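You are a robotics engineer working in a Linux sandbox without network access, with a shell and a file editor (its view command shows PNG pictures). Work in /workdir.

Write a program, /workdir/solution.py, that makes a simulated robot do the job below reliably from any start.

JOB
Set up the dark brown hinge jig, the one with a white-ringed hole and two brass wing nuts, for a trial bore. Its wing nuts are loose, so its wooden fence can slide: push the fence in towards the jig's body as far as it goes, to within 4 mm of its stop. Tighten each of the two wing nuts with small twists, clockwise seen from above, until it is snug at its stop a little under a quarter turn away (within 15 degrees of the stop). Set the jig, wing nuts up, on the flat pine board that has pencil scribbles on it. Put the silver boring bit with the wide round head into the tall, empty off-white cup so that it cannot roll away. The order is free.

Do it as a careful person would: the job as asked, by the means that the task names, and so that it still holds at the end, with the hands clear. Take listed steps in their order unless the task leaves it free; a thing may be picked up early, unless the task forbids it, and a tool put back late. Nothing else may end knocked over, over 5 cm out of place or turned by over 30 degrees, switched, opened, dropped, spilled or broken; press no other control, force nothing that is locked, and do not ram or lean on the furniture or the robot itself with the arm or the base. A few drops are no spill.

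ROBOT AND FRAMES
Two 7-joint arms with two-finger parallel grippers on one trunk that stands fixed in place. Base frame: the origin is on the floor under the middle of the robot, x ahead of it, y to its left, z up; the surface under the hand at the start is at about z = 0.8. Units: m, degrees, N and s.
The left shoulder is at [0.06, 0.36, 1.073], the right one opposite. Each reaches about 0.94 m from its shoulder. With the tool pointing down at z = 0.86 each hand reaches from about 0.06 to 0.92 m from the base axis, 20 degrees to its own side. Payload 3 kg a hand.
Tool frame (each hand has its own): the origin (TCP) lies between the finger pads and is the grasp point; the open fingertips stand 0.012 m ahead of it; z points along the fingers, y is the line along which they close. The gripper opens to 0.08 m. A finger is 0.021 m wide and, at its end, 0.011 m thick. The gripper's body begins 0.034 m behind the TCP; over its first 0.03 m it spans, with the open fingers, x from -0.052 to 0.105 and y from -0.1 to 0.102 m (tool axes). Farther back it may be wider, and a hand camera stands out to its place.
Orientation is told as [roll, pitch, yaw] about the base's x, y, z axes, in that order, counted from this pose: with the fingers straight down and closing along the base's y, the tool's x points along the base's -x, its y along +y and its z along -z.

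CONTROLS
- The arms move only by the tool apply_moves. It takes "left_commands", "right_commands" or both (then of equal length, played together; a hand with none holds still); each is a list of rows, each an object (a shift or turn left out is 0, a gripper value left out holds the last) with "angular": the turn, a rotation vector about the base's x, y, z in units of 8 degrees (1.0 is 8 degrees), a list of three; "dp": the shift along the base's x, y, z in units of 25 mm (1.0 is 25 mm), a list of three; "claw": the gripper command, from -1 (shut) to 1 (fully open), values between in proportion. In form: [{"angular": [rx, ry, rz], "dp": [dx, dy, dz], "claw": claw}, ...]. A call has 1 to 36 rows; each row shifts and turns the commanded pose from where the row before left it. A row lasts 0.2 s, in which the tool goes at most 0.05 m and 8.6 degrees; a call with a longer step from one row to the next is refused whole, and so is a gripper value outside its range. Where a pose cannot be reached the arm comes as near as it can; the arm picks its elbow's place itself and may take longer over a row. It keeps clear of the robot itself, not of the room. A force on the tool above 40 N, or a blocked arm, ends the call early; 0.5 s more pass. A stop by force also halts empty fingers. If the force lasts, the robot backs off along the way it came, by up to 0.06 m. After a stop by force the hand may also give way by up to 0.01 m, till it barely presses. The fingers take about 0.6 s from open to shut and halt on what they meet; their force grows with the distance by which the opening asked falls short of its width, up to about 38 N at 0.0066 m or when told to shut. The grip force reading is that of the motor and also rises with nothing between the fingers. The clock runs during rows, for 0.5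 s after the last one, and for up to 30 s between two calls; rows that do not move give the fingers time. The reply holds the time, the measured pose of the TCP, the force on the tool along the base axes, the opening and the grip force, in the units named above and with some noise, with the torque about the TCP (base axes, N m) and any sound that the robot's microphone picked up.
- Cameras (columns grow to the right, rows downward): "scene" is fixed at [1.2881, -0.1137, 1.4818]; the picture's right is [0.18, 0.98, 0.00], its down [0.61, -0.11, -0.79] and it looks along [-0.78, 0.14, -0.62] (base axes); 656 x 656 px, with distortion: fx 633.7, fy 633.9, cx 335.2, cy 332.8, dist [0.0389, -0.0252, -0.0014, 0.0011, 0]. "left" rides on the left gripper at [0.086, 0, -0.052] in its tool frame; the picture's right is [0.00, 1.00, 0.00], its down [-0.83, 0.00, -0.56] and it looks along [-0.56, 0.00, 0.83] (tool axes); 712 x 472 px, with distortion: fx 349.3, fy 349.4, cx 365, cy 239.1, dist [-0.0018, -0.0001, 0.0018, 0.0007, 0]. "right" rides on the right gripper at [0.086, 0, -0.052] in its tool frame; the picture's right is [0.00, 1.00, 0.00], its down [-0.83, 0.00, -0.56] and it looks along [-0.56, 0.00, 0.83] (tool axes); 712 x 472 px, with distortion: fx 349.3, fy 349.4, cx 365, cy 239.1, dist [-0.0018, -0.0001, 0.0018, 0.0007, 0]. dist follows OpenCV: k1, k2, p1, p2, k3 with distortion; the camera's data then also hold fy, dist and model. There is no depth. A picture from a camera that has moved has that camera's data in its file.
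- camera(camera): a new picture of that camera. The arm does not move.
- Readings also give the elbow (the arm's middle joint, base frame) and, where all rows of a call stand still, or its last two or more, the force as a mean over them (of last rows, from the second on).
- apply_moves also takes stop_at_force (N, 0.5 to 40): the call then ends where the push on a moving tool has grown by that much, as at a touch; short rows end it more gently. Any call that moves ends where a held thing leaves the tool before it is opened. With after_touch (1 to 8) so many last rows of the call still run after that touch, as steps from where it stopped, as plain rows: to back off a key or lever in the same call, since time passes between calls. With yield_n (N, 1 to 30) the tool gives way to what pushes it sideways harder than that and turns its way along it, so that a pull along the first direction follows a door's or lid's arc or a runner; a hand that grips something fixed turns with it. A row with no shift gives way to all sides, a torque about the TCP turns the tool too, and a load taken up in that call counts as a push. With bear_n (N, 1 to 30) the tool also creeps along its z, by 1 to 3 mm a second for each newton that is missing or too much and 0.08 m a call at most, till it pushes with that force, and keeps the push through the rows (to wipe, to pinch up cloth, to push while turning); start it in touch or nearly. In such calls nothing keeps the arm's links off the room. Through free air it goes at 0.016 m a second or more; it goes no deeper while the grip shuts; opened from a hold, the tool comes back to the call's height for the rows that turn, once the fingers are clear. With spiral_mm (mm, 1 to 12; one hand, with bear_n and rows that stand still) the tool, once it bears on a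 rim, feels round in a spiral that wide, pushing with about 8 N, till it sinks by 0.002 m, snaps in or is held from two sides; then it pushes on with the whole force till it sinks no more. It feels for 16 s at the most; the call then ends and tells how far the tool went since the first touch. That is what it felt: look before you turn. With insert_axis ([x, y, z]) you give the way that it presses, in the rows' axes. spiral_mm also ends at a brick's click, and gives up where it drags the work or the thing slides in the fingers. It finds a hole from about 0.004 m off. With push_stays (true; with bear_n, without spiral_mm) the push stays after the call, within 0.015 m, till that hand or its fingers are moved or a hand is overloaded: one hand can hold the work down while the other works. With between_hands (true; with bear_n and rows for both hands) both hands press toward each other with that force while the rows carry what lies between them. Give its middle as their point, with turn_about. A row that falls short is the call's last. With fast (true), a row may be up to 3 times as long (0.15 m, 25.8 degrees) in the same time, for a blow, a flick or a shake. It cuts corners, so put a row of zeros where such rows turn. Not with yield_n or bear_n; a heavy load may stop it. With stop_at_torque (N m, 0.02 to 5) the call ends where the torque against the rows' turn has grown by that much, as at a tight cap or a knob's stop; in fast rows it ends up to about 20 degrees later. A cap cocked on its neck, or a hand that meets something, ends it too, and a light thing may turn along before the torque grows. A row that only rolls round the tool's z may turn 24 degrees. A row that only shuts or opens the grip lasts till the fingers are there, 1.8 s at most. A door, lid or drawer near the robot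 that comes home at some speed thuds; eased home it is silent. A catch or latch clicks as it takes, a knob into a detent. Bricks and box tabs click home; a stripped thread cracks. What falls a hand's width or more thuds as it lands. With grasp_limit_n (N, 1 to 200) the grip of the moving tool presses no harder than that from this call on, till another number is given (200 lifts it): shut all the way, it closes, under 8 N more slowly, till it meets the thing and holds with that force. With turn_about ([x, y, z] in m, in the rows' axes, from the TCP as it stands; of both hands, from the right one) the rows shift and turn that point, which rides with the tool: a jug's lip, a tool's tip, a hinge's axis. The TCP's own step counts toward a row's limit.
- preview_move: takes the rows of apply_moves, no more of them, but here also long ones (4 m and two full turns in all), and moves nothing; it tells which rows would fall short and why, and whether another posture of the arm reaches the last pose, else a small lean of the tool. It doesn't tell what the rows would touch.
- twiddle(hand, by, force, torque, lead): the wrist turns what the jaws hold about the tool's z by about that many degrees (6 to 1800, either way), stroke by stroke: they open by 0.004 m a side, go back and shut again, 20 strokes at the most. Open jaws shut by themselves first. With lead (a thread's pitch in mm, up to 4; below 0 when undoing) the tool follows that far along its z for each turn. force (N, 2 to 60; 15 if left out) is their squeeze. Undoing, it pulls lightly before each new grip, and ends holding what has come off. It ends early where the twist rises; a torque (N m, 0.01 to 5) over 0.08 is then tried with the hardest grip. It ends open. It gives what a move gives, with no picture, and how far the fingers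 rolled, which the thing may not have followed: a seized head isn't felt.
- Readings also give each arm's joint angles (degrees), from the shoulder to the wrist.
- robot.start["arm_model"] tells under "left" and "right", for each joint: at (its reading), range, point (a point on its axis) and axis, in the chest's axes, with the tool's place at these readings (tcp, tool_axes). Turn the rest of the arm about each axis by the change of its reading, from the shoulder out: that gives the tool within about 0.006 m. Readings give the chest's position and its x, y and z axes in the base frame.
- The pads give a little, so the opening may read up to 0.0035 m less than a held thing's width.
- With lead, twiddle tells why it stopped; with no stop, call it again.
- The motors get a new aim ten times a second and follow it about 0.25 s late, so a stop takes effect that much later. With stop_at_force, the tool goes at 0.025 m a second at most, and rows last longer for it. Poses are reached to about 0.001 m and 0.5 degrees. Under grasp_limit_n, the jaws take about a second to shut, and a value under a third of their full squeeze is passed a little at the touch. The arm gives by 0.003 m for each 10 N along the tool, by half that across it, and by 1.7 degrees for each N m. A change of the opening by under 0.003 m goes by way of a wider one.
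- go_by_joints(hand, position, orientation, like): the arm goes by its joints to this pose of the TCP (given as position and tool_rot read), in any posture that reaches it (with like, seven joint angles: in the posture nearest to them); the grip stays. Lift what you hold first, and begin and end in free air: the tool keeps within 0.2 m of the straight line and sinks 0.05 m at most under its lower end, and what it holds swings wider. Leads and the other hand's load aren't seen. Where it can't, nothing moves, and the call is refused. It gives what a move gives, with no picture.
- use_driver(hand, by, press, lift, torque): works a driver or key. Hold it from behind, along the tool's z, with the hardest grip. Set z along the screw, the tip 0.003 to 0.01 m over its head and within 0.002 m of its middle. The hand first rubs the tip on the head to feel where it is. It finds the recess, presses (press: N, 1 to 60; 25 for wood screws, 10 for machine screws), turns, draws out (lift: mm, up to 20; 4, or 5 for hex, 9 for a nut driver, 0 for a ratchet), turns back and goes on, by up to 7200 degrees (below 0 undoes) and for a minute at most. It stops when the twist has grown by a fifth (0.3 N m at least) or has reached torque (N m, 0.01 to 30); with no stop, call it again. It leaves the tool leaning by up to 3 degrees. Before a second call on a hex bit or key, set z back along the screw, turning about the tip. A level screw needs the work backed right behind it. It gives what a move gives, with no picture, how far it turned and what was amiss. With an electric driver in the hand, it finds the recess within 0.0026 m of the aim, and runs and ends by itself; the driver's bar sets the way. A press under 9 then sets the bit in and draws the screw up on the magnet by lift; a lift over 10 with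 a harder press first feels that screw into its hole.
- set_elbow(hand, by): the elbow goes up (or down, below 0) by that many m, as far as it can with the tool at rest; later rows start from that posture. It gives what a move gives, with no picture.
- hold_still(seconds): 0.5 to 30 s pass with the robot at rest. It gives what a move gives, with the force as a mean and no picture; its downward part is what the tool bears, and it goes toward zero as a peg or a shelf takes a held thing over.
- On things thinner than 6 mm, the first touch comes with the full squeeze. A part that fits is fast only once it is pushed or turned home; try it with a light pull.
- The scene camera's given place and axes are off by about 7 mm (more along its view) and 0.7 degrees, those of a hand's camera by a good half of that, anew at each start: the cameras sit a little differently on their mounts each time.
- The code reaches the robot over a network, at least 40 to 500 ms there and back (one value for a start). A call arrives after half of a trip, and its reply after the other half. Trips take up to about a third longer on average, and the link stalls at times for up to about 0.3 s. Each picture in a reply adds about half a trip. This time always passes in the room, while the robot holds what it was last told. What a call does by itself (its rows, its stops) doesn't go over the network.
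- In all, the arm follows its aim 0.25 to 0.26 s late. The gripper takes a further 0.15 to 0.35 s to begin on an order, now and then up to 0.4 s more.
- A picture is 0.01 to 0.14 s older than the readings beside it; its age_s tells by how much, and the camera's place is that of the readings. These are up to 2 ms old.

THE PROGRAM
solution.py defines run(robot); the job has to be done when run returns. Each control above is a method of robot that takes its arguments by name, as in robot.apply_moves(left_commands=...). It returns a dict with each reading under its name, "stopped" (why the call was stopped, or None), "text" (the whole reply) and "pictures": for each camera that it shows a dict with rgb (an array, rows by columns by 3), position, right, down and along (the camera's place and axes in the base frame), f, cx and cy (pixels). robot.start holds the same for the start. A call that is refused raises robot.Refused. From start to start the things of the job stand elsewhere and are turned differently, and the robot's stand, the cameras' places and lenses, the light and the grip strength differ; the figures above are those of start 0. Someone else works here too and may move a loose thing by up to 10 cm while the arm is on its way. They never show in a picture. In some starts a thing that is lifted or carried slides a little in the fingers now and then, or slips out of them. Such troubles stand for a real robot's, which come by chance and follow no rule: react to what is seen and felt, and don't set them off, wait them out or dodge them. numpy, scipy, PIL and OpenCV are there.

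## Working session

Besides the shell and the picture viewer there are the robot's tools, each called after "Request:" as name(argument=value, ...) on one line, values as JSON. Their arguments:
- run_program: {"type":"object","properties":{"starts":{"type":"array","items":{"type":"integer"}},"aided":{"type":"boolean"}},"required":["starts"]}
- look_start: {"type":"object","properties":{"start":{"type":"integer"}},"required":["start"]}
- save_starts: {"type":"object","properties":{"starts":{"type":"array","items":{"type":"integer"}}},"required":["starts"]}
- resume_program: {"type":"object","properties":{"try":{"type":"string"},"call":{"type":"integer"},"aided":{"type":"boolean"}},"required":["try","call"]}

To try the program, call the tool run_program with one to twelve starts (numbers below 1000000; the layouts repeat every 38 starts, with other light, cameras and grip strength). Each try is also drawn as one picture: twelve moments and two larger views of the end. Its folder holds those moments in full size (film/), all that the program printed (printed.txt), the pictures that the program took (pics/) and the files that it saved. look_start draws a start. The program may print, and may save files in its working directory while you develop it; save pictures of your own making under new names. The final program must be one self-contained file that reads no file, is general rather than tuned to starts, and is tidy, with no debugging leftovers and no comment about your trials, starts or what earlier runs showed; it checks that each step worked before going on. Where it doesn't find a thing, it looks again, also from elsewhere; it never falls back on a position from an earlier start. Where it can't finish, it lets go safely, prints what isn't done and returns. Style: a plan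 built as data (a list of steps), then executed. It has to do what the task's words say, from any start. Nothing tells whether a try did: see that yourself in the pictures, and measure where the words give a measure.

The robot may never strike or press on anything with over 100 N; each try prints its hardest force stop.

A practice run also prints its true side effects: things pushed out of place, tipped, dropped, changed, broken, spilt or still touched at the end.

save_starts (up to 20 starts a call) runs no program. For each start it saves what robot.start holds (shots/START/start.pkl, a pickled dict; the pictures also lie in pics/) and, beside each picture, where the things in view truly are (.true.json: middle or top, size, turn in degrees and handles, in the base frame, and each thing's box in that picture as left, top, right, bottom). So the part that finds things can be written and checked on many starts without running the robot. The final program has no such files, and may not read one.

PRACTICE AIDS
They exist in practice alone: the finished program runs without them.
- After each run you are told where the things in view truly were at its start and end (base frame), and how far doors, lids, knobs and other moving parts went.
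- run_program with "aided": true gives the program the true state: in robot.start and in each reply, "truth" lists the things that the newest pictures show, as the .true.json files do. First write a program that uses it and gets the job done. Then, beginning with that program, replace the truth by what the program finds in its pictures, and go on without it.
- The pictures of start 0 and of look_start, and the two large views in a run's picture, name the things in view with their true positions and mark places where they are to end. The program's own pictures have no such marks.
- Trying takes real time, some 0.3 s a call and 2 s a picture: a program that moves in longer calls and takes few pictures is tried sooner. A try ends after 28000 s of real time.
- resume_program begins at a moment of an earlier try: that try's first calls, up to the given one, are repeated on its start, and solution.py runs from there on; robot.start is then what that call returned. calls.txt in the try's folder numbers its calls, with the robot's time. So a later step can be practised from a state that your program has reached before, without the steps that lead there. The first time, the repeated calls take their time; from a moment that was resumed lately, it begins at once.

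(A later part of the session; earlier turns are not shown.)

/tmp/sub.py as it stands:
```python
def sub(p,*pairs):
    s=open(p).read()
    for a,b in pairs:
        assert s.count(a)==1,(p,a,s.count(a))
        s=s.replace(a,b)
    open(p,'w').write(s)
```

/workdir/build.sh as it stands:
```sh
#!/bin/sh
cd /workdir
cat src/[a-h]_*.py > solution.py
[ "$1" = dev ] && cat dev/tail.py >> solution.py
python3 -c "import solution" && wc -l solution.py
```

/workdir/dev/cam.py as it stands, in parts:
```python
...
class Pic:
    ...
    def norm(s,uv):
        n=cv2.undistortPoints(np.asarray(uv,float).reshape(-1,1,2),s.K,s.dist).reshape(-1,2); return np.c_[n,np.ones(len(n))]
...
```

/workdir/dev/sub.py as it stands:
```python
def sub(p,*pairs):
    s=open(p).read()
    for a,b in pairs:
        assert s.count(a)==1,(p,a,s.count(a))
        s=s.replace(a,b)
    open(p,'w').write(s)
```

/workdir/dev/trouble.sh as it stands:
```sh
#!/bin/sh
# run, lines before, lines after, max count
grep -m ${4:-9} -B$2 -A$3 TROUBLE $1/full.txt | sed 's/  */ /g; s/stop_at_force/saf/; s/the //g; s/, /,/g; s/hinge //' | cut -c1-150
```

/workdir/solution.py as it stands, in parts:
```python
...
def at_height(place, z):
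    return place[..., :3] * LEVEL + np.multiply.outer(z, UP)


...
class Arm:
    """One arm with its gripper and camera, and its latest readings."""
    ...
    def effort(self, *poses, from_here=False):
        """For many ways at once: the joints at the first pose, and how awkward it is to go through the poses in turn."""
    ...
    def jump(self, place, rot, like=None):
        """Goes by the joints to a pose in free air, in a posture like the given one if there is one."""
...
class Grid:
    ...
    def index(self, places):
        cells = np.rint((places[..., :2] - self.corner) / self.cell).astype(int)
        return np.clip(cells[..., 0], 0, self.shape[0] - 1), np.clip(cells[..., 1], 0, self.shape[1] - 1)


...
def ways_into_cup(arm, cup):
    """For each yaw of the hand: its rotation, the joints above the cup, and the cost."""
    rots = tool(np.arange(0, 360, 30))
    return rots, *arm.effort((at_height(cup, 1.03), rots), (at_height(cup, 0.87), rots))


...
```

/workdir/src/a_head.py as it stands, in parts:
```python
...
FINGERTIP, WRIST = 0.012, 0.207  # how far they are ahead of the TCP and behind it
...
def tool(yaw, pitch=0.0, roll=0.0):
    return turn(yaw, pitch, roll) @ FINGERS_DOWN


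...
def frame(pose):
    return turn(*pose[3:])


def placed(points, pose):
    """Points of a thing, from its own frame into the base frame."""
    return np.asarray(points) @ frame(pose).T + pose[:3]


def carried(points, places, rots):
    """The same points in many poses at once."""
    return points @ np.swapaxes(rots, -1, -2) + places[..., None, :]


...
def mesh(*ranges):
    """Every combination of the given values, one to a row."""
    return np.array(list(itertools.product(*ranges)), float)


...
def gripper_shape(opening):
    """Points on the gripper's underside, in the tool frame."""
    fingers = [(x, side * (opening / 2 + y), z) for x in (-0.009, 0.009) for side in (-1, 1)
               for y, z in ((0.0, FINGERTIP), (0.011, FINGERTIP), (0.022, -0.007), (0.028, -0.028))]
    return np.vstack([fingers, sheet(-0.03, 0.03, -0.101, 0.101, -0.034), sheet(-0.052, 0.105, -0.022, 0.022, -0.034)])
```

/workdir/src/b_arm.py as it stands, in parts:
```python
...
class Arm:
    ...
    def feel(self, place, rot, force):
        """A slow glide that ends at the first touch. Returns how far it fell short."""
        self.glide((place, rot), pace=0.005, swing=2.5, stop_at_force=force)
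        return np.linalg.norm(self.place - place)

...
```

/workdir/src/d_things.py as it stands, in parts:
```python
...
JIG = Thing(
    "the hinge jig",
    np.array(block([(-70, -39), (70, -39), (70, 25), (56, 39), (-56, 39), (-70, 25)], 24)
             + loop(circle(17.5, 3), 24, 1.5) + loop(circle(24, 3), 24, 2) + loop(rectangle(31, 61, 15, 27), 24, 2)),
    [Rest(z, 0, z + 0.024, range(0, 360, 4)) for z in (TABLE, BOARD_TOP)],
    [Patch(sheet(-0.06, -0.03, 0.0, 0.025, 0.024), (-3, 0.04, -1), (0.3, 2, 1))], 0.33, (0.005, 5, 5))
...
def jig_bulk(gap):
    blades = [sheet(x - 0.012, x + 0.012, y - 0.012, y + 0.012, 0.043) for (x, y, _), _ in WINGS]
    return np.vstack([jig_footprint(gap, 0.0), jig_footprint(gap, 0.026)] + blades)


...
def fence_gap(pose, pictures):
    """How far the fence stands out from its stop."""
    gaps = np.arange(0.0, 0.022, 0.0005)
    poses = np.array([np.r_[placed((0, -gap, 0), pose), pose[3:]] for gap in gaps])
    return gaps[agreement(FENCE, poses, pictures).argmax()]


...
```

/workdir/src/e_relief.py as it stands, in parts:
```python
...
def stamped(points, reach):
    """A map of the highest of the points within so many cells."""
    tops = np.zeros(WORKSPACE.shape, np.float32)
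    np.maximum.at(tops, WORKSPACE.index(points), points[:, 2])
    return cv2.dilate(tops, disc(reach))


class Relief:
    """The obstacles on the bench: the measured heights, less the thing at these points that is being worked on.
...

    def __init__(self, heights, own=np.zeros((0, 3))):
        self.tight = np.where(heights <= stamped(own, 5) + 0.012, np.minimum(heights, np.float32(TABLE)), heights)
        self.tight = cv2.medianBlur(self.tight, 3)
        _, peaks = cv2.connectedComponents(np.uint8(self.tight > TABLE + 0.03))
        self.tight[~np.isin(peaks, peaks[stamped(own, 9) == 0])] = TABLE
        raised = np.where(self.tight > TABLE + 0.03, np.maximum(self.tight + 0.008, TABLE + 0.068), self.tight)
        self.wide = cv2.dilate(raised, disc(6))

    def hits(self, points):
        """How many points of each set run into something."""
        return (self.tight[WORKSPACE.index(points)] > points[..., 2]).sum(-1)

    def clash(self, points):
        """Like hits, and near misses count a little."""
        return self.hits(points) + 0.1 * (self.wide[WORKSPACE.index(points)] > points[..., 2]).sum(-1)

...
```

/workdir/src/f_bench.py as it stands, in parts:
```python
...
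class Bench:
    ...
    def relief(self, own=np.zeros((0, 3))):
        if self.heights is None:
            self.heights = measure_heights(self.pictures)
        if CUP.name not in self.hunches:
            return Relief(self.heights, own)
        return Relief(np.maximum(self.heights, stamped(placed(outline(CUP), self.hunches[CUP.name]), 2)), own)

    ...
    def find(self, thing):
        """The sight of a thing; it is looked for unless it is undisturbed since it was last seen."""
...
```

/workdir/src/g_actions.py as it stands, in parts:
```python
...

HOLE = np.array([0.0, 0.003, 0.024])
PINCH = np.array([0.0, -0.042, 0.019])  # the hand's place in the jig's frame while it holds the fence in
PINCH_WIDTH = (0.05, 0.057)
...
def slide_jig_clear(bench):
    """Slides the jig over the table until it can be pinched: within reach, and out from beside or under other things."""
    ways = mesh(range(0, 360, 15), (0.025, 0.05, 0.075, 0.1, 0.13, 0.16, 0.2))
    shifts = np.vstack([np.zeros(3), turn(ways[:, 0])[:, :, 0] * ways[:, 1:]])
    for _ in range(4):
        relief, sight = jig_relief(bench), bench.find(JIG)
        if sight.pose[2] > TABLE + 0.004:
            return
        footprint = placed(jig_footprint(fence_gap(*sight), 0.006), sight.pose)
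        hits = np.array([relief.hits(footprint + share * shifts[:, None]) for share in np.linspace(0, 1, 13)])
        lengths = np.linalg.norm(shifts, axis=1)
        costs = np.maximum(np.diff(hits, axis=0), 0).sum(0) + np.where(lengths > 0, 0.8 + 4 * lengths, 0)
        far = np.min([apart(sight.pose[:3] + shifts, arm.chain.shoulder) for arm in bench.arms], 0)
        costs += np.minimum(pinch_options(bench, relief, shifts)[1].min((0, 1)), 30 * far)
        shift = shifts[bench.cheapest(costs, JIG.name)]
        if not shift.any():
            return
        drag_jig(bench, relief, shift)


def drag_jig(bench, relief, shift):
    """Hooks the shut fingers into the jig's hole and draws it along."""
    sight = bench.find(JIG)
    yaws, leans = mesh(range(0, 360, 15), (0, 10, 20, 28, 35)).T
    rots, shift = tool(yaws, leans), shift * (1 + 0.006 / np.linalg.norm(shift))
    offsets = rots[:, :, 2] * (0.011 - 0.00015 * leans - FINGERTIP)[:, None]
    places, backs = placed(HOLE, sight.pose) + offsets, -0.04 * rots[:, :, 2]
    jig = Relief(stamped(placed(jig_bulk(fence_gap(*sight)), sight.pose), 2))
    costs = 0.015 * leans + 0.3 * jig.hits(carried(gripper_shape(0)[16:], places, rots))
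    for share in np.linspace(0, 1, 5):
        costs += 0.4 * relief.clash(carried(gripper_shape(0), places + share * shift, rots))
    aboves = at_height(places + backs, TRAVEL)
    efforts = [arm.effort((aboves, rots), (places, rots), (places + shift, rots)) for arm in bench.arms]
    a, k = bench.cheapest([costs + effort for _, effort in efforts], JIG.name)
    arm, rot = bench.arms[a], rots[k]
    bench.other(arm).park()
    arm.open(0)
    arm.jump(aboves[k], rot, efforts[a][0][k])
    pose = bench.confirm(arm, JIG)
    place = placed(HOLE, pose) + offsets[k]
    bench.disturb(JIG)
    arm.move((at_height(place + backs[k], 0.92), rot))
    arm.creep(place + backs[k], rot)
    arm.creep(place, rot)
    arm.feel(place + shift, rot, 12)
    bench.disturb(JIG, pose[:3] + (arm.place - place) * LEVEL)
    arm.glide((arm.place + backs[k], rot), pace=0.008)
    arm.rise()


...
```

```bash
cd /workdir && python3 - <<'EOF'
import sys,re; sys.path.insert(0,'/tmp')
from sub import sub
sub('src/g_actions.py',
('''    """Hooks the shut fingers into the jig's hole and draws it along."""
    sight = bench.find(JIG)
    yaws, leans = mesh(range(0, 360, 15), (0, 10, 20, 28, 35)).T
    rots, shift = tool(yaws, leans), shift * (1 + 0.006 / np.linalg.norm(shift))
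    offsets = rots[:, :, 2] * (0.011 - 0.00015 * leans - FINGERTIP)[:, None]
    places, backs = placed(HOLE, sight.pose) + offsets, -0.04 * rots[:, :, 2]
    jig = Relief(stamped(placed(jig_bulk(fence_gap(*sight)), sight.pose), 2))
    costs = 0.015 * leans + 0.3 * jig.hits(carried(gripper_shape(0)[16:], places, rots))
''','''    """Hooks the shut fingers into the jig's hole, or behind its fence if that is out and leads, and draws it along."""
    sight, way = bench.find(JIG), shift / np.linalg.norm(shift)
    yaws, leans, at_fence = mesh(range(0, 360, 15), (0, 10, 20, 28), (0, 1)).T
    rots, hooks, shift = tool(yaws, leans), np.where(at_fence[:, None], BEHIND_FENCE, HOLE), shift + 0.006 * way
    offsets = rots[:, :, 2] * (0.011 - 0.00015 * leans - FINGERTIP)[:, None]
    places, backs = placed(hooks, sight.pose) + offsets, -0.04 * rots[:, :, 2]
    fence_leads = fence_gap(*sight) > 0.016 and way @ frame(sight.pose)[:, 1] < -0.75
    costs = 0.015 * leans + np.where(at_fence, 0.8 if fence_leads else np.inf, 0)
'''),
('''placed(HOLE, pose) + offsets[k]''','''placed(hooks[k], pose) + offsets[k]'''),
('''    arm.feel(place + shift, rot, 12)''','''    arm.feel(place + shift, rot, 10)'''),
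('''HOLE = np.array([0.0, 0.003, 0.024])
''','''HOLE, BEHIND_FENCE = (0.0, 0.003, 0.024), (0.0, -0.054, 0.025)
'''),
('''        hits = np.array([relief.hits(footprint''','''        hits = np.array([relief.clash(footprint'''),
)
sub('src/e_relief.py',('own=np.zeros((0, 3))):\n        self.tight','own):\n        self.tight'))
EOF
./build.sh dev
```

```text
1490 solution.py
```

Request:
run_program(starts=[121,130,131,143,123], aided=true)

```text
start 121: the program ran to its end; ended at 555 s after 248 calls; force stops 0; side effects: none; picture: runs/028_start121/film.png
truly, at the start (base frame, m): jig fence middle [0.849, 0.046, 0.813], slid to 0.02 (shut 0.0, open 0.02); jig right wing cam middle [0.909, -0.001, 0.833], turned to 80.0 degrees (shut 0.0, open 80.0); jig left wing cam middle [0.903, 0.099, 0.833], turned to 80.0 degrees (shut 0.0, open 80.0); hinge boring jig middle [0.925, 0.05, 0.812], turned -87.0 degrees; pencil-marked pine board middle [0.456, -0.122, 0.809], turned 20.0 degrees; hinge cup bit middle [0.331, -0.405, 0.818], turned -117.0 degrees; mixing cup middle [0.377, 0.265, 0.845], turned 37.0 degrees; steel nail middle [0.565, 0.21, 0.846], slid to 0.0 (shut -0.012, open 0.02); copper nail middle [0.565, 0.34, 0.846], slid to 0.0 (shut -0.012, open 0.02); pine block with nails middle [0.565, 0.27, 0.819], turned -90.0 degrees; left long clamp screw handle middle [0.651, -0.218, 0.852], turned to 0.0 degrees (shut -3888.0, open 216.0); left long clamp clutch tab middle [0.689, -0.183, 0.853], turned to -0.0 degrees (shut 0.0, open 9.0); sander switch middle [0.705, 0.309, 0.857], slid to 0.0 (shut 0.0, open 0.016); left long clamp sliding jaw middle [0.704, -0.166, 0.853], slid to 0.8765 (shut 0.068, open 1.0); left long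 clamp swivel pad middle [0.758, -0.224, 0.852], slid to 0.0 (shut -0.027, open 0.002); cordless palm sander middle [0.74, 0.317, 0.855], turned -90.0 degrees
truly, at the end (base frame, m): jig fence middle [0.441, -0.069, 0.832], slid to 0.0 (shut 0.0, open 0.02); jig right wing cam middle [0.402, -0.117, 0.852], turned to 1.9 degrees (shut 0.0, open 80.0); jig left wing cam middle [0.499, -0.093, 0.852], turned to 1.6 degrees (shut 0.0, open 80.0); hinge boring jig middle [0.455, -0.123, 0.831], turned -166.0 degrees; pencil-marked pine board middle [0.456, -0.122, 0.809], turned 20.0 degrees; hinge cup bit middle [0.371, 0.264, 0.844], turned 169.0 degrees; mixing cup middle [0.377, 0.265, 0.845], turned 37.0 degrees; battery pack middle [0.525, -0.856, 0.826], turned -90.0 degrees
truly, parts that move: jig fence slides from 0 (shut) to 20 (open) mm: 20 at the start, -0 to 20 on the way, 0 at the end; jig right wing cam turns from 0 (shut) to 80 (open) degrees: 80 at the start, 1.9 to 80 on the way, 1.9 at the end; jig left wing cam turns from 0 (shut) to 80 (open) degrees: 80 at the start, 1.6 to 80 on the way, 1.6 at the end; steel nail slides from -12 (shut) to 20 (open) mm: 0 at the start, 0 to 0 on the way, 0 at the end; copper nail slides from -12 (shut) to 20 (open) mm: 0 at the start, 0 to 0 on the way, 0 at the end; left long clamp screw handle turns from -3888 (shut) to 216 (open) degrees: 0 at the start, 0 to 0 on the way, 0 at the end; left long clamp clutch tab turns from 0 (shut) to 9 (open) degrees: -0 at the start, -0 to -0 on the way, -0 at the end; sander switch slides from 0 (shut) to 16 (open) mm: 0 at the start, 0 to 0 on the way, 0 at the end
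Setback: the left hand did not arrive (stopped in row 4 (left hand): the force on the tool changed by as much as was asked; the commanded pose now lies on the row's line, as far along as the tool got).
Done: the boring bit is in the cup; the jig is on the board with its fence in; the first wing nut is snug; the second wing nut is snug.
555 real 555 cpu 127

start 130: the program ran to its end; ended at 608 s after 275 calls; force stops 0; side effects: none; picture: runs/028_start130/film.png
truly, at the start (base frame, m): jig fence middle [0.792, 0.038, 0.813], slid to 0.02 (shut 0.0, open 0.02); jig right wing cam middle [0.856, -0.004, 0.833], turned to 80.0 degrees (shut 0.0, open 80.0); jig left wing cam middle [0.842, 0.095, 0.833], turned to 80.0 degrees (shut 0.0, open 80.0); hinge boring jig middle [0.868, 0.048, 0.812], turned -82.0 degrees; pencil-marked pine board middle [0.426, -0.049, 0.809], turned -138.0 degrees; hinge cup bit middle [0.336, -0.241, 0.818], turned -47.0 degrees; mixing cup middle [0.298, 0.358, 0.845], turned 71.0 degrees; left long clamp screw handle middle [0.651, -0.268, 0.852], turned to 0.0 degrees (shut -3888.0, open 216.0); left long clamp clutch tab middle [0.689, -0.233, 0.853], turned to -0.0 degrees (shut 0.0, open 9.0); left long clamp sliding jaw middle [0.703, -0.216, 0.853], slid to 0.8765 (shut 0.068, open 1.0); left long clamp swivel pad middle [0.758, -0.274, 0.852], slid to 0.0 (shut -0.027, open 0.002); copper nail middle [0.565, 0.29, 0.846], slid to 0.0 (shut -0.012, open 0.02); corner block middle [0.834, -0.284, 0.838], turned -90.0 degrees; steel nail middle [0.565, 0.16, 0.846], slid to 0.0 (shut -0.012, open 0.02); sander switch middle [0.705, 0.259, 0.857], slid to 0.0 (shut 0.0, open 0.016); pine block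 with nails middle [0.565, 0.22, 0.819], turned -90.0 degrees
truly, at the end (base frame, m): jig fence middle [0.397, -0.003, 0.832], slid to -0.0 (shut 0.0, open 0.02); jig right wing cam middle [0.377, -0.062, 0.852], turned to 1.8 degrees (shut 0.0, open 80.0); jig left wing cam middle [0.46, -0.005, 0.852], turned to 2.7 degrees (shut 0.0, open 80.0); hinge boring jig middle [0.429, -0.049, 0.831], turned -146.0 degrees; pencil-marked pine board middle [0.426, -0.049, 0.809], turned -138.0 degrees; hinge cup bit middle [0.249, 0.282, 0.84], turned -98.0 degrees; mixing cup middle [0.298, 0.358, 0.845], turned 71.0 degrees
truly, parts that move: jig fence slides from 0 (shut) to 20 (open) mm: 20 at the start, -0 to 20 on the way, -0 at the end; jig right wing cam turns from 0 (shut) to 80 (open) degrees: 80 at the start, 1.8 to 80 on the way, 1.8 at the end; jig left wing cam turns from 0 (shut) to 80 (open) degrees: 80 at the start, 2.7 to 80 on the way, 2.7 at the end; left long clamp screw handle turns from -3888 (shut) to 216 (open) degrees: 0 at the start, 0 to 0 on the way, 0 at the end; left long clamp clutch tab turns from 0 (shut) to 9 (open) degrees: -0 at the start, -0 to -0 on the way, -0 at the end; left long clamp sliding jaw slides from 68 (shut) to 1000 (open) mm: 876.5 at the start, 876.5 to 876.5 on the way, 876.5 at the end; left long clamp swivel pad slides from -27 (shut) to 2 (open) mm: 0 at the start, 0 to 0 on the way, 0 at the end; copper nail slides from -12 (shut) to 20 (open) mm: 0 at the start, 0 to 0 on the way, 0 at the end
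Setback: the bit did not come down on the cup's bottom.
Setback: the right arm refused a move (it found no way there; nothing moved).
Setback: the right arm refused a move (it found no way there; nothing moved).
Setback: the right arm refused a move (it found no way there; nothing moved).
Setback: the right arm refused a move (it found no way there; nothing moved).
Setback: the right arm refused a move (it found no way there; nothing moved).
Setback: the right arm refused a move (it found no way there; nothing moved).
Setback: the right arm refused a move (it found no way there; nothing moved).
Setback: the right arm refused a move (it found no way there; nothing moved).
Setback: the right arm refused a move (it found no way there; nothing moved).
Setback: the right arm refused a move (it found no way there; nothing moved).
Setback: the right arm refused a move (it found no way there; nothing moved).
Not done: the boring bit is in the cup.
605 real 631 cpu 164

start 131: the program ran to its end; ended at 884 s after 378 calls; force stops 0; side effects: none; picture: runs/028_start131/film.png
truly, at the start (base frame, m): jig fence middle [0.893, 0.336, 0.813], slid to 0.02 (shut 0.0, open 0.02); jig right wing cam middle [0.874, 0.263, 0.833], turned to 80.0 degrees (shut 0.0, open 80.0); jig left wing cam middle [0.963, 0.308, 0.833], turned to 80.0 degrees (shut 0.0, open 80.0); hinge boring jig middle [0.927, 0.268, 0.812], turned -153.0 degrees; pencil-marked pine board middle [0.462, 0.133, 0.809], turned 54.0 degrees; hinge cup bit middle [0.373, -0.226, 0.818], turned -42.0 degrees; mixing cup middle [0.411, 0.455, 0.845], turned 138.0 degrees; left long clamp screw handle middle [0.651, -0.018, 0.852], turned to 0.0 degrees (shut -3888.0, open 216.0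); left long clamp clutch tab middle [0.689, 0.017, 0.853], turned to -0.0 degrees (shut 0.0, open 9.0); left long clamp sliding jaw middle [0.704, 0.034, 0.853], slid to 0.8765 (shut 0.068, open 1.0); left long clamp swivel pad middle [0.758, -0.024, 0.852], slid to 0.0 (shut -0.027, open 0.002); steel nail middle [0.565, 0.41, 0.846], slid to 0.0 (shut -0.012, open 0.02); copper nail middle [0.565, 0.54, 0.846], slid to 0.0 (shut -0.012, open 0.02); pine block with nails middle [0.565, 0.47, 0.819], turned -90.0 degrees; corner block middle [0.834, -0.034, 0.838], turned -90.0 degrees; sander switch middle [0.705, 0.509, 0.857], slid to 0.0 (shut 0.0, open 0.016)
truly, at the end (base frame, m): jig fence middle [0.505, 0.099, 0.832], slid to 0.0 (shut 0.0, open 0.02); jig right wing cam middle [0.509, 0.161, 0.852], turned to 1.8 degrees (shut 0.0, open 80.0); jig left wing cam middle [0.444, 0.086, 0.852], turned to 1.3 degrees (shut 0.0, open 80.0); hinge boring jig middle [0.462, 0.136, 0.831], turned 49.0 degrees; pencil-marked pine board middle [0.462, 0.133, 0.809], turned 54.0 degrees; hinge cup bit middle [0.408, 0.45, 0.844], turned -112.0 degrees; mixing cup middle [0.411, 0.455, 0.845], turned 138.0 degrees; battery pack middle [0.525, -0.656, 0.826], turned -90.0 degrees; brass screw middle [0.555, -0.84, 0.85], turned to 0.0 degrees (shut -1800.0, open 2520.0); pine scrap middle [0.56, 0.7, 0.809], turned -120.0 degrees
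truly, parts that move: jig fence slides from 0 (shut) to 20 (open) mm: 20 at the start, -0 to 20 on the way, 0 at the end; jig right wing cam turns from 0 (shut) to 80 (open) degrees: 80 at the start, 1.8 to 80 on the way, 1.8 at the end; jig left wing cam turns from 0 (shut) to 80 (open) degrees: 80 at the start, 1.3 to 80 on the way, 1.3 at the end; left long clamp screw handle turns from -3888 (shut) to 216 (open) degrees: 0 at the start, 0 to 0 on the way, 0 at the end; left long clamp clutch tab turns from 0 (shut) to 9 (open) degrees: -0 at the start, -0 to -0 on the way, -0 at the end; left long clamp sliding jaw slides from 68 (shut) to 1000 (open) mm: 876.5 at the start, 876.5 to 876.5 on the way, 876.5 at the end; left long clamp swivel pad slides from -27 (shut) to 2 (open) mm: 0 at the start, 0 to 0 on the way, 0 at the end; steel nail slides from -12 (shut) to 20 (open) mm: 0 at the start, 0 to 0 on the way, 0 at the end
Setback: the boring bit slipped out of the right hand.
Setback: the left hand did not arrive (stopped in row 3 (left hand): the force on the tool changed by as much as was asked; the commanded pose now lies on the row's line, as far along as the tool got).
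Setback: the left hand did not arrive (stopped in row 4 (left hand): the force on the tool changed by as much as was asked; the commanded pose now lies on the row's line, as far along as the tool got).
Setback: the left hand did not arrive (stopped in row 4 (left hand): the force on the tool changed by as much as was asked; the commanded pose now lies on the row's line, as far along as the tool got).
Done: the boring bit is in the cup; the jig is on the board with its fence in; the first wing nut is snug; the second wing nut is snug.
884 real 903 cpu 243

start 143: the program ran to its end; ended at 528 s after 246 calls; force stops 0; side effects: none; picture: runs/028_start143/film.png
truly, at the start (base frame, m): jig fence middle [0.825, 0.011, 0.813], slid to 0.02 (shut 0.0, open 0.02); jig right wing cam middle [0.899, -0.007, 0.833], turned to 80.0 degrees (shut 0.0, open 80.0); jig left wing cam middle [0.852, 0.082, 0.833], turned to 80.0 degrees (shut 0.0, open 80.0); hinge boring jig middle [0.892, 0.047, 0.812], turned -62.0 degrees; pencil-marked pine board middle [0.446, 0.088, 0.809], turned -85.0 degrees; hinge cup bit middle [0.252, -0.234, 0.818], turned 63.0 degrees; mixing cup middle [0.379, 0.4, 0.845], turned -8.0 degrees; left long clamp screw handle middle [0.651, -0.218, 0.852], turned to 0.0 degrees (shut -3888.0, open 216.0); left long clamp clutch tab middle [0.689, -0.183, 0.853], turned to -0.0 degrees (shut 0.0, open 9.0); copper nail middle [0.565, 0.34, 0.846], slid to 0.0 (shut -0.012, open 0.02); left long clamp sliding jaw middle [0.703, -0.166, 0.853], slid to 0.8765 (shut 0.068, open 1.0); steel nail middle [0.565, 0.21, 0.846], slid to 0.0 (shut -0.012, open 0.02); pine block with nails middle [0.565, 0.27, 0.819], turned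 -90.0 degrees; left long clamp swivel pad middle [0.758, -0.224, 0.852], slid to 0.0 (shut -0.027, open 0.002); sander switch middle [0.705, 0.309, 0.857], slid to 0.0 (shut 0.0, open 0.016); corner block middle [0.834, -0.234, 0.838], turned -90.0 degrees
truly, at the end (base frame, m): jig fence middle [0.397, 0.089, 0.832], slid to 0.0 (shut 0.0, open 0.02); jig right wing cam middle [0.429, 0.035, 0.852], turned to 2.9 degrees (shut 0.0, open 80.0); jig left wing cam middle [0.44, 0.134, 0.852], turned to 5.4 degrees (shut 0.0, open 80.0); hinge boring jig middle [0.453, 0.083, 0.831], turned -97.0 degrees; pencil-marked pine board middle [0.446, 0.088, 0.809], turned -85.0 degrees; hinge cup bit middle [0.381, 0.402, 0.844], turned 10.0 degrees; mixing cup middle [0.379, 0.4, 0.845], turned -9.0 degrees; battery pack middle [0.524, -0.856, 0.826], turned -90.0 degrees
truly, parts that move: jig fence slides from 0 (shut) to 20 (open) mm: 20 at the start, -0 to 20 on the way, 0 at the end; jig right wing cam turns from 0 (shut) to 80 (open) degrees: 80 at the start, 2.9 to 80 on the way, 2.9 at the end; jig left wing cam turns from 0 (shut) to 80 (open) degrees: 80 at the start, 5.4 to 80 on the way, 5.4 at the end; left long clamp screw handle turns from -3888 (shut) to 216 (open) degrees: 0 at the start, 0 to 0 on the way, 0 at the end; left long clamp clutch tab turns from 0 (shut) to 9 (open) degrees: -0 at the start, -0 to -0 on the way, -0 at the end; copper nail slides from -12 (shut) to 20 (open) mm: 0 at the start, 0 to 0 on the way, 0 at the end; left long clamp sliding jaw slides from 68 (shut) to 1000 (open) mm: 876.5 at the start, 876.5 to 876.5 on the way, 876.5 at the end; steel nail slides from -12 (shut) to 20 (open) mm: 0 at the start, 0 to 0 on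 the way, 0 at the end
Setback: the boring bit slipped out of the left hand.
Setback: no hand reaches the hinge jig.
Setback: no hand reaches the hinge jig.
Setback: no hand reaches the hinge jig.
Done: the boring bit is in the cup; the jig is on the board with its fence in; the first wing nut is snug; the second wing nut is snug.
528 real 581 cpu 143

start 123: the program ran to its end; ended at 950 s after 400 calls; force stops 0; side effects: none; picture: runs/028_start123/film.png
truly, at the start (base frame, m): jig fence middle [0.824, -0.088, 0.813], slid to 0.02 (shut 0.0, open 0.02); jig right wing cam middle [0.883, -0.04, 0.833], turned to 80.0 degrees (shut 0.0, open 80.0); jig left wing cam middle [0.784, -0.022, 0.833], turned to 80.0 degrees (shut 0.0, open 80.0); hinge boring jig middle [0.837, -0.013, 0.812], turned -10.0 degrees; pencil-marked pine board middle [0.352, 0.017, 0.809], turned -22.0 degrees; hinge cup bit middle [0.438, -0.235, 0.818], turned 129.0 degrees; mixing cup middle [0.383, 0.375, 0.845], turned 75.0 degrees; left long clamp screw handle middle [0.651, -0.268, 0.852], turned to 0.0 degrees (shut -3888.0, open 216.0); copper nail middle [0.565, 0.29, 0.846], slid to 0.0 (shut -0.012, open 0.02); left long clamp clutch tab middle [0.689, -0.233, 0.853], turned to -0.0 degrees (shut 0.0, open 9.0); steel nail middle [0.565, 0.16, 0.846], slid to 0.0 (shut -0.012, open 0.02); left long clamp sliding jaw middle [0.703, -0.216, 0.853], slid to 0.8765 (shut 0.068, open 1.0); pine block with nails middle [0.565, 0.22, 0.819], turned -90.0 degrees; sander switch middle [0.705, 0.259, 0.857], slid to 0.0 (shut 0.0, open 0.016); battery pack middle [0.74, 0.333, 0.866], turned -90.0 degrees; left long clamp swivel pad middle [0.758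, -0.274, 0.852], slid to 0.0 (shut -0.027, open 0.002)
truly, at the end (base frame, m): jig fence middle [0.378, 0.06, 0.832], slid to -0.0 (shut 0.0, open 0.02); jig right wing cam middle [0.316, 0.052, 0.852], turned to 1.6 degrees (shut 0.0, open 80.0); jig left wing cam middle [0.404, 0.003, 0.852], turned to 2.8 degrees (shut 0.0, open 80.0); hinge boring jig middle [0.351, 0.011, 0.831], turned 151.0 degrees; pencil-marked pine board middle [0.352, 0.017, 0.809], turned -22.0 degrees; hinge cup bit middle [0.382, 0.37, 0.844], turned -91.0 degrees; mixing cup middle [0.383, 0.375, 0.845], turned 75.0 degrees
truly, parts that move: jig fence slides from 0 (shut) to 20 (open) mm: 20 at the start, -0 to 20 on the way, -0 at the end; jig right wing cam turns from 0 (shut) to 80 (open) degrees: 80 at the start, 1.6 to 80 on the way, 1.6 at the end; jig left wing cam turns from 0 (shut) to 80 (open) degrees: 80 at the start, 2.8 to 80 on the way, 2.8 at the end; left long clamp screw handle turns from -3888 (shut) to 216 (open) degrees: 0 at the start, 0 to 0 on the way, 0 at the end; copper nail slides from -12 (shut) to 20 (open) mm: 0 at the start, 0 to 0 on the way, 0 at the end; left long clamp clutch tab turns from 0 (shut) to 9 (open) degrees: -0 at the start, -0 to -0 on the way, -0 at the end; steel nail slides from -12 (shut) to 20 (open) mm: 0 at the start, 0 to 0 on the way, 0 at the end; left long clamp sliding jaw slides from 68 (shut) to 1000 (open) mm: 876.5 at the start, 876.5 to 876.5 on the way, 876.5 at the end
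Setback: the right hand did not arrive (stopped in row 8 (right hand): the force on the tool changed by as much as was asked; the commanded pose now lies on the row's line, as far along as the tool got).
Setback: the left hand did not arrive (stopped in row 3 (left hand): the force on the tool changed by as much as was asked; the commanded pose now lies on the row's line, as far along as the tool got).
Setback: the left hand did not arrive (stopped in row 3 (left hand): the force on the tool changed by as much as was asked; the commanded pose now lies on the row's line, as far along as the tool got).
Setback: the left hand did not arrive (stopped in row 2 (left hand): the force on the tool changed by as much as was asked; the commanded pose now lies on the row's line, as far along as the tool got).
Done: the boring bit is in the cup; the jig is on the board with its fence in; the first wing nut is snug; the second wing nut is snug.
949 real 960 cpu 265
```

```bash
cd /workdir && sh dev/trouble.sh runs/028_start130 12 24 1; grep -A4 "choose the boring" runs/028_start130/full.txt | sed -n 7,30p | cut -c1-150
```

```text
164 truth cup bit [0.521,-0.168,0.948] -94.0 -> [0.52,-0.215,1.001] -94.0 59
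164 #78 apply r 4 [0.5201,-0.2433,1.0242] [41.9,0.0,-0.2] F [0.0,0.4,-0.4] o 0.0092 
168 #79 go_by l 0 [0.2702,0.7201,1.1502] [0.1,-0.1,60.1] F [0.1,-0.2,0.6] o 0.0451 
168 ACTION lower_bit_into_cup
168 choose tall cup [6] of (12,) 0.18 first 8.32
172 truth cup bit [0.52,-0.215,1.001] -94.0 -> [0.298,0.354,0.994] -80.0 100
172 #80 go_by r 0 [0.2987,0.3591,1.0297] [-0.1,0.1,179.6] F [-1.6,1.0,-1.2] o 0.0092 
173 glance tall cup 0.48 moved 0.6 err [ 1.4 0.7 -0. ] 0.0
175 truth cup bit [0.299,0.354,0.994] -80.0 -> [0.299,0.354,0.96] -80.0 100
175 #83 apply r 2 [0.2997,0.3599,0.996] [-0.1,0.1,-179.9] F [-0.1,0.1,-0.8] o 0.0092 
179 truth cup bit [0.299,0.354,0.96] -80.0 -> [0.299,0.353,0.93] -80.0 100
179 #84 apply r 27 {'saf': 3} [0.299,0.3584,0.9657] [0.0,0.1,-179.9] F [-0.3,-0.1,-1.1] o 0.0092 ['right hand out of reach,approached as far as arm ca
179 TROUBLE bit did not come down on cup's bottom
179 choose a bare spot [5] of (300,) 1.09 first 1.24
182 truth cup bit [0.299,0.353,0.93] -80.0 -> [0.299,0.353,0.958] -80.0 100
182 #85 apply r 6 {'saf': 14} [0.2996,0.3586,0.9941] [0.0,0.1,-179.9] F [-0.1,0.8,-1.5] o 0.0092 
186 truth cup bit [0.299,0.353,0.958] -80.0 -> [0.25,0.282,0.956] -97.0 100
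186 #86 apply r 21 {'saf': 10} [0.2517,0.2867,0.9918] [-0.1,0.0,161.9] F [-0.5,0.4,-1.9] o 0.0092 ['right hand out of reach,approached as far as arm c
187 #87 apply r 5 {'saf': 14} [0.2516,0.2864,0.9917] [-0.1,0.0,161.8] F [-0.2,-0.1,-0.8] o 0.0092 ['right hand out of reach,approached as far as arm c
188 truth cup bit [0.249,0.281,0.956] -98.0 -> [0.249,0.282,0.996] -97.0 100
188 #88 apply r 2 [0.2511,0.2869,1.0326] [-0.1,-0.1,161.8] F [0.8,0.2,-0.8] o 0.0092 
188 TROUBLE right arm refused a move (it found no way there; nothing moved)
195 truth cup bit [0.249,0.282,0.996] -97.0 -> [0.249,0.282,0.84] -98.0 100
195 #90 apply r 36 {'saf': 4} [0.2512,0.2871,0.8766] [-0.1,0.0,161.8] F [0.1,-0.8,0.1] o 0.0092 stopped in row 33 (right hand): force on tool changed 
197 #91 apply r 1 [0.2512,0.2871,0.8766] [-0.1,0.0,161.8] F [0.1,1.4,0.7] o 0.0153 
199 #92 apply r 7 [0.2516,0.2862,0.927] [-0.1,0.0,161.8] F [0.7,0.4,0.6] o 0.0153 
200 #93 apply r 3 [0.253,0.2851,0.9702] [-0.1,-0.1,161.7] F [1.1,0.6,-0.1] o 0.0153 
205 #94 go_by r 0 [0.2694,-0.72,1.1502] [0.0,0.1,-60.0] F [0.2,0.1,0.3] o 0.0153 
208 #95 go_by l 0 [0.3535,0.3584,1.0868] [0.2,25.9,0.1] F [0.5,-0.5,-0.8] o 0.0451 
212 #98 go_by l 0 [0.3507,0.3926,1.0848] [-17.8,9.8,-60.1] F [0.2,0.1,-0.3] o 0.0451 
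217 #101 go_by l 0 [0.3512,0.3255,1.0843] [18.1,10.2,60.0] F [-0.4,0.3,-1.2] o 0.0451 
219 see tall cup 0.68 [0.299,0.359,0.8,-2.267,0.0,0.0] clutter 0.119 err [ 0.9 0.6 -0. ] 0.0
219 ACTION pick_up_bit
221 #104 go_by l 0 [0.3385,0.2907,0.9998] [18.2,26.1,60.0] F [-0.6,-0.2,0.3] o 0.0451 
225 #107 go_by l 0 [0.3344,0.3058,0.9995] [-18.1,26.2,-30.2] F [0.6,0.3,-0.1] o 0.0451 
228 #110 go_by l 0 [0.2564,0.1606,0.9791] [18.4,41.9,-59.8] F [-0.1,0.1,-0.5] o 0.0451 
230 see boring bit 0.41 [0.251,0.288,0.811,-13.085,-99.917,0.0] err [ -1.9 -21. 0.8] 84.9
230  choose the boring bit [1, 5] of (2, 12) 2.64 first inf
248    #113 go_by l 0  [0.2697, 0.7208, 1.1501] [-0.1, 0.1, 60.2] F [-0.1, 0.6, -0.6] o 0.0451  
249    #114 apply r 1  [0.2703, -0.7197, 1.1505] [0.0, 0.1, -60.0] F [0.0, 0.3, 0.5] o 0.0321  
249 TROUBLE the right arm refused a move (it found no way there; nothing moved)
249 ACTION pick_up_bit
249  choose the boring bit [1, 5] of (2, 12) 2.64 first inf
249 TROUBLE the right arm refused a move (it found no way there; nothing moved)
249 ACTION pick_up_bit
249  choose the boring bit [1, 5] of (2, 12) 2.64 first inf
249 TROUBLE the right arm refused a move (it found no way there; nothing moved)
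249 ACTION pick_up_bit
249  choose the boring bit [1, 5] of (2, 12) 2.64 first inf
249 TROUBLE the right arm refused a move (it found no way there; nothing moved)
249 ACTION pick_up_bit
249  choose the boring bit [1, 5] of (2, 12) 2.64 first inf
249 TROUBLE the right arm refused a move (it found no way there; nothing moved)
263    #120 go_by l 0  [0.8152, 0.0453, 1.0116] [0.0, 25.8, -179.9] F [0.6, -0.1, 0.2] o 0.0451  
266    #123 go_by l 0  [0.8414, 0.1004, 1.0111] [18.1, 9.9, -149.9] F [0.4, -0.5, 0.8] o 0.0451  
270    #126 go_by l 0  [0.8081, 0.0486, 1.0103] [18.0, 10.0, -89.8] F [0.1, -0.3, 0.5] o 0.0451  
--
592  choose the boring bit [1, 6] of (2, 12) 3.97 first inf
604    #268 go_by l 0  [0.27, 0.7204, 1.1495] [-0.1, 0.3, 59.9] F [-0.1, 0.4, 0.0] o 0.0636  
605    #269 apply r 1  [0.2702, -0.7206, 1.1496] [0.0, 0.1, -60.0] F [-0.2, 0.5, -0.2] o 0.0322  
605 TROUBLE the right arm refused a move (it found no way there; nothing moved)
```

```bash
cd /workdir && cat src/[a-h]_*.py > solution.py; cat >> solution.py <<'EOF'

def run(robot):
    arms=[Arm(robot,'left'),Arm(robot,'right')]
    for idle,work in (arms,arms[::-1]):
        s=idle.side
        for name,home,yaw,like in (('old',(.36,.58),0,None),('A',(.27,.72),60,(-19,-32,-34,133,-18,75,16)),('B',(.33,.7),45,(10,-37,-55,125,-30,80,10))):
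            work.jump(np.array([.4,-s*.3,1.15]),tool(0))
            if like is not None:
                like=np.radians(like)*np.array([s,1,s,1,s,1,s])
                like[6]=idle.effort((np.array([home[0],s*home[1],1.15]),tool(s*yaw)))[0][0][6]
            idle.jump(np.array([home[0],s*home[1],1.15]),tool(s*yaw),like)
            print(idle.hand,name,np.round(np.degrees(idle.joints)).tolist())
            for x,y in ((.25,.23),(.25,.29),(.28,.3),(.28,.36),(.3,.36),(.3,.42),(.31,.47)):
                cup=np.array([x,s*y,.8]); rots,joints,costs=ways_into_cup(work,cup); out=[]
                for k in np.argsort(costs)[:2]:
                    if not np.isfinite(costs[k]): out.append('inf'); continue
                    try:
                        work.jump(at_height(cup,1.03),rots[k],joints[k])
                        t=robot.preview_move(**{work.hand+'_commands':[{'dp':[0,0,-.8]}]*10})['text']
                        t='ok' if 'every row' in t else t[t.index('(row'):][1:8]
                    except Trouble as e: t='refused'
                    out.append('yaw %3d c %.1f %-7s'%(30*k,costs[k],t))
                print('  ',x,y,' | '.join(out))
EOF
```

```text
(no output)
```

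Request:
run_program(starts=[94], aided=true)

```text
start 94: the program crashed; ended at 69 s after 67 calls; force stops 0; side effects: none; picture: runs/029_start94/film.png
truly, at the start (base frame, m): jig fence middle [0.672, -0.14, 0.813], slid to 0.02 (shut 0.0, open 0.02); jig right wing cam middle [0.688, -0.214, 0.833], turned to 80.0 degrees (shut 0.0, open 80.0); jig left wing cam middle [0.748, -0.134, 0.833], turned to 80.0 degrees (shut 0.0, open 80.0); hinge boring jig middle [0.733, -0.186, 0.812], turned -127.0 degrees; pencil-marked pine board middle [0.379, -0.139, 0.809], turned -76.0 degrees; hinge cup bit middle [0.521, -0.292, 0.818], turned -175.0 degrees; mixing cup middle [0.392, 0.286, 0.845], turned 106.0 degrees; copper nail middle [0.665, 0.14, 0.846], slid to 0.0 (shut -0.012, open 0.02); steel nail middle [0.665, 0.01, 0.846], slid to 0.0 (shut -0.012, open 0.02); pine block with nails middle [0.665, 0.07, 0.819], turned -90.0 degrees; sander switch middle [0.805, 0.109, 0.857], slid to 0.0 (shut 0.0, open 0.016); pine scrap middle [0.66, 0.3, 0.809], turned -120.0 degrees; battery pack middle [0.84, 0.183, 0.866], turned -90.0 degrees; cordless palm sander middle [0.84, 0.117, 0.855], turned -90.0 degrees
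truly, at the end (base frame, m): jig fence middle [0.672, -0.14, 0.813], slid to 0.02 (shut 0.0, open 0.02); jig right wing cam middle [0.688, -0.214, 0.833], turned to 80.0 degrees (shut 0.0, open 80.0); jig left wing cam middle [0.748, -0.134, 0.833], turned to 80.0 degrees (shut 0.0, open 80.0); hinge boring jig middle [0.733, -0.186, 0.812], turned -127.0 degrees; pencil-marked pine board middle [0.379, -0.139, 0.809], turned -76.0 degrees; hinge cup bit middle [0.521, -0.292, 0.818], turned -175.0 degrees; mixing cup middle [0.392, 0.286, 0.845], turned 106.0 degrees; pine scrap middle [0.66, 0.3, 0.809], turned -120.0 degrees
truly, parts that move: jig fence slides from 0 (shut) to 20 (open) mm: 20 at the start, 20 to 20 on the way, 20 at the end; jig right wing cam turns from 0 (shut) to 80 (open) degrees: 80 at the start, 80 to 80 on the way, 80 at the end; jig left wing cam turns from 0 (shut) to 80 (open) degrees: 80 at the start, 80 to 80 on the way, 80 at the end; copper nail slides from -12 (shut) to 20 (open) mm: 0 at the start, 0 to 0 on the way, 0 at the end; steel nail slides from -12 (shut) to 20 (open) mm: 0 at the start, 0 to 0 on the way, 0 at the end; sander switch slides from 0 (shut) to 16 (open) mm: 0 at the start, 0 to 0 on the way, 0 at the end
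left old [-37.0, -34.0, 0.0, 140.0, 0.0, 74.0, -37.0]
   0.25 0.23 yaw 150 c 0.1 ok      | yaw 120 c 0.9 ok     
   0.25 0.29 yaw 150 c 0.5 ok      | yaw 180 c 2.3 ok     
   0.28 0.3 yaw 180 c 0.0 ok      | yaw 150 c 0.0 ok     
   0.28 0.36 yaw 180 c 0.0 row 4:  | yaw 150 c 2.5 row 4: 
   0.3 0.36 yaw 180 c 0.0 row 5:  | yaw 150 c 0.6 row 5: 
   0.3 0.42 inf | inf
   0.31 0.47 inf | inf
left A [-29.0, -29.0, -26.0, 133.0, -13.0, 74.0, 12.0]
   0.25 0.23 yaw 150 c 0.1 ok      | yaw 120 c 0.9 ok     
   0.25 0.29 yaw 150 c 0.5 ok      | yaw 180 c 2.3 ok     
   0.28 0.3 yaw 180 c 0.0 ok      | yaw 150 c 0.0 ok     
   0.28 0.36 yaw 180 c 0.0 row 4:  | yaw 150 c 2.5 row 4: 
   0.3 0.36 yaw 180 c 0.0 row 6:  | yaw 150 c 0.6 row 6: 
   0.3 0.42 inf | inf
   0.31 0.47 inf | inf
left B [-3.0, -31.0, -41.0, 130.0, -20.0, 76.0, 11.0]
   0.25 0.23 yaw 150 c 0.1 ok      | yaw 120 c 0.9 ok     
   0.25 0.29 yaw 150 c 0.5 ok      | yaw 180 c 2.3 ok     
   0.28 0.3 yaw 180 c 0.0 ok      | yaw 150 c 0.0 ok     
   0.28 0.36 yaw 180 c 0.0 ok      | yaw 150 c 2.5 ok     
   0.3 0.36 yaw 180 c 0.0 ok      | yaw 150 c 0.6 ok     
   0.3 0.42 inf | inf
   0.31 0.47 inf | inf
Traceback (most recent call last):
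  File "solution.py", line 1418, in run
    work.jump(np.array([.4,-s*.3,1.15]),tool(0))
    ~~~~~~~~~^^^^^^^^^^^^^^^^^^^^^^^^^^^^^^^^^^^
  File "solution.py", line 272, in jump
    self.call(self.robot.go_by_joints, hand=self.hand, position=place.tolist(),
    ~~~~~~~~~^^^^^^^^^^^^^^^^^^^^^^^^^^^^^^^^^^^^^^^^^^^^^^^^^^^^^^^^^^^^^^^^^^
  File "solution.py", line 222, in call
    raise Trouble(f"the {self.hand} arm refused a move ({refusal})") from None
<run_path>.Trouble: the left arm refused a move (it found no way there; nothing moved)
```

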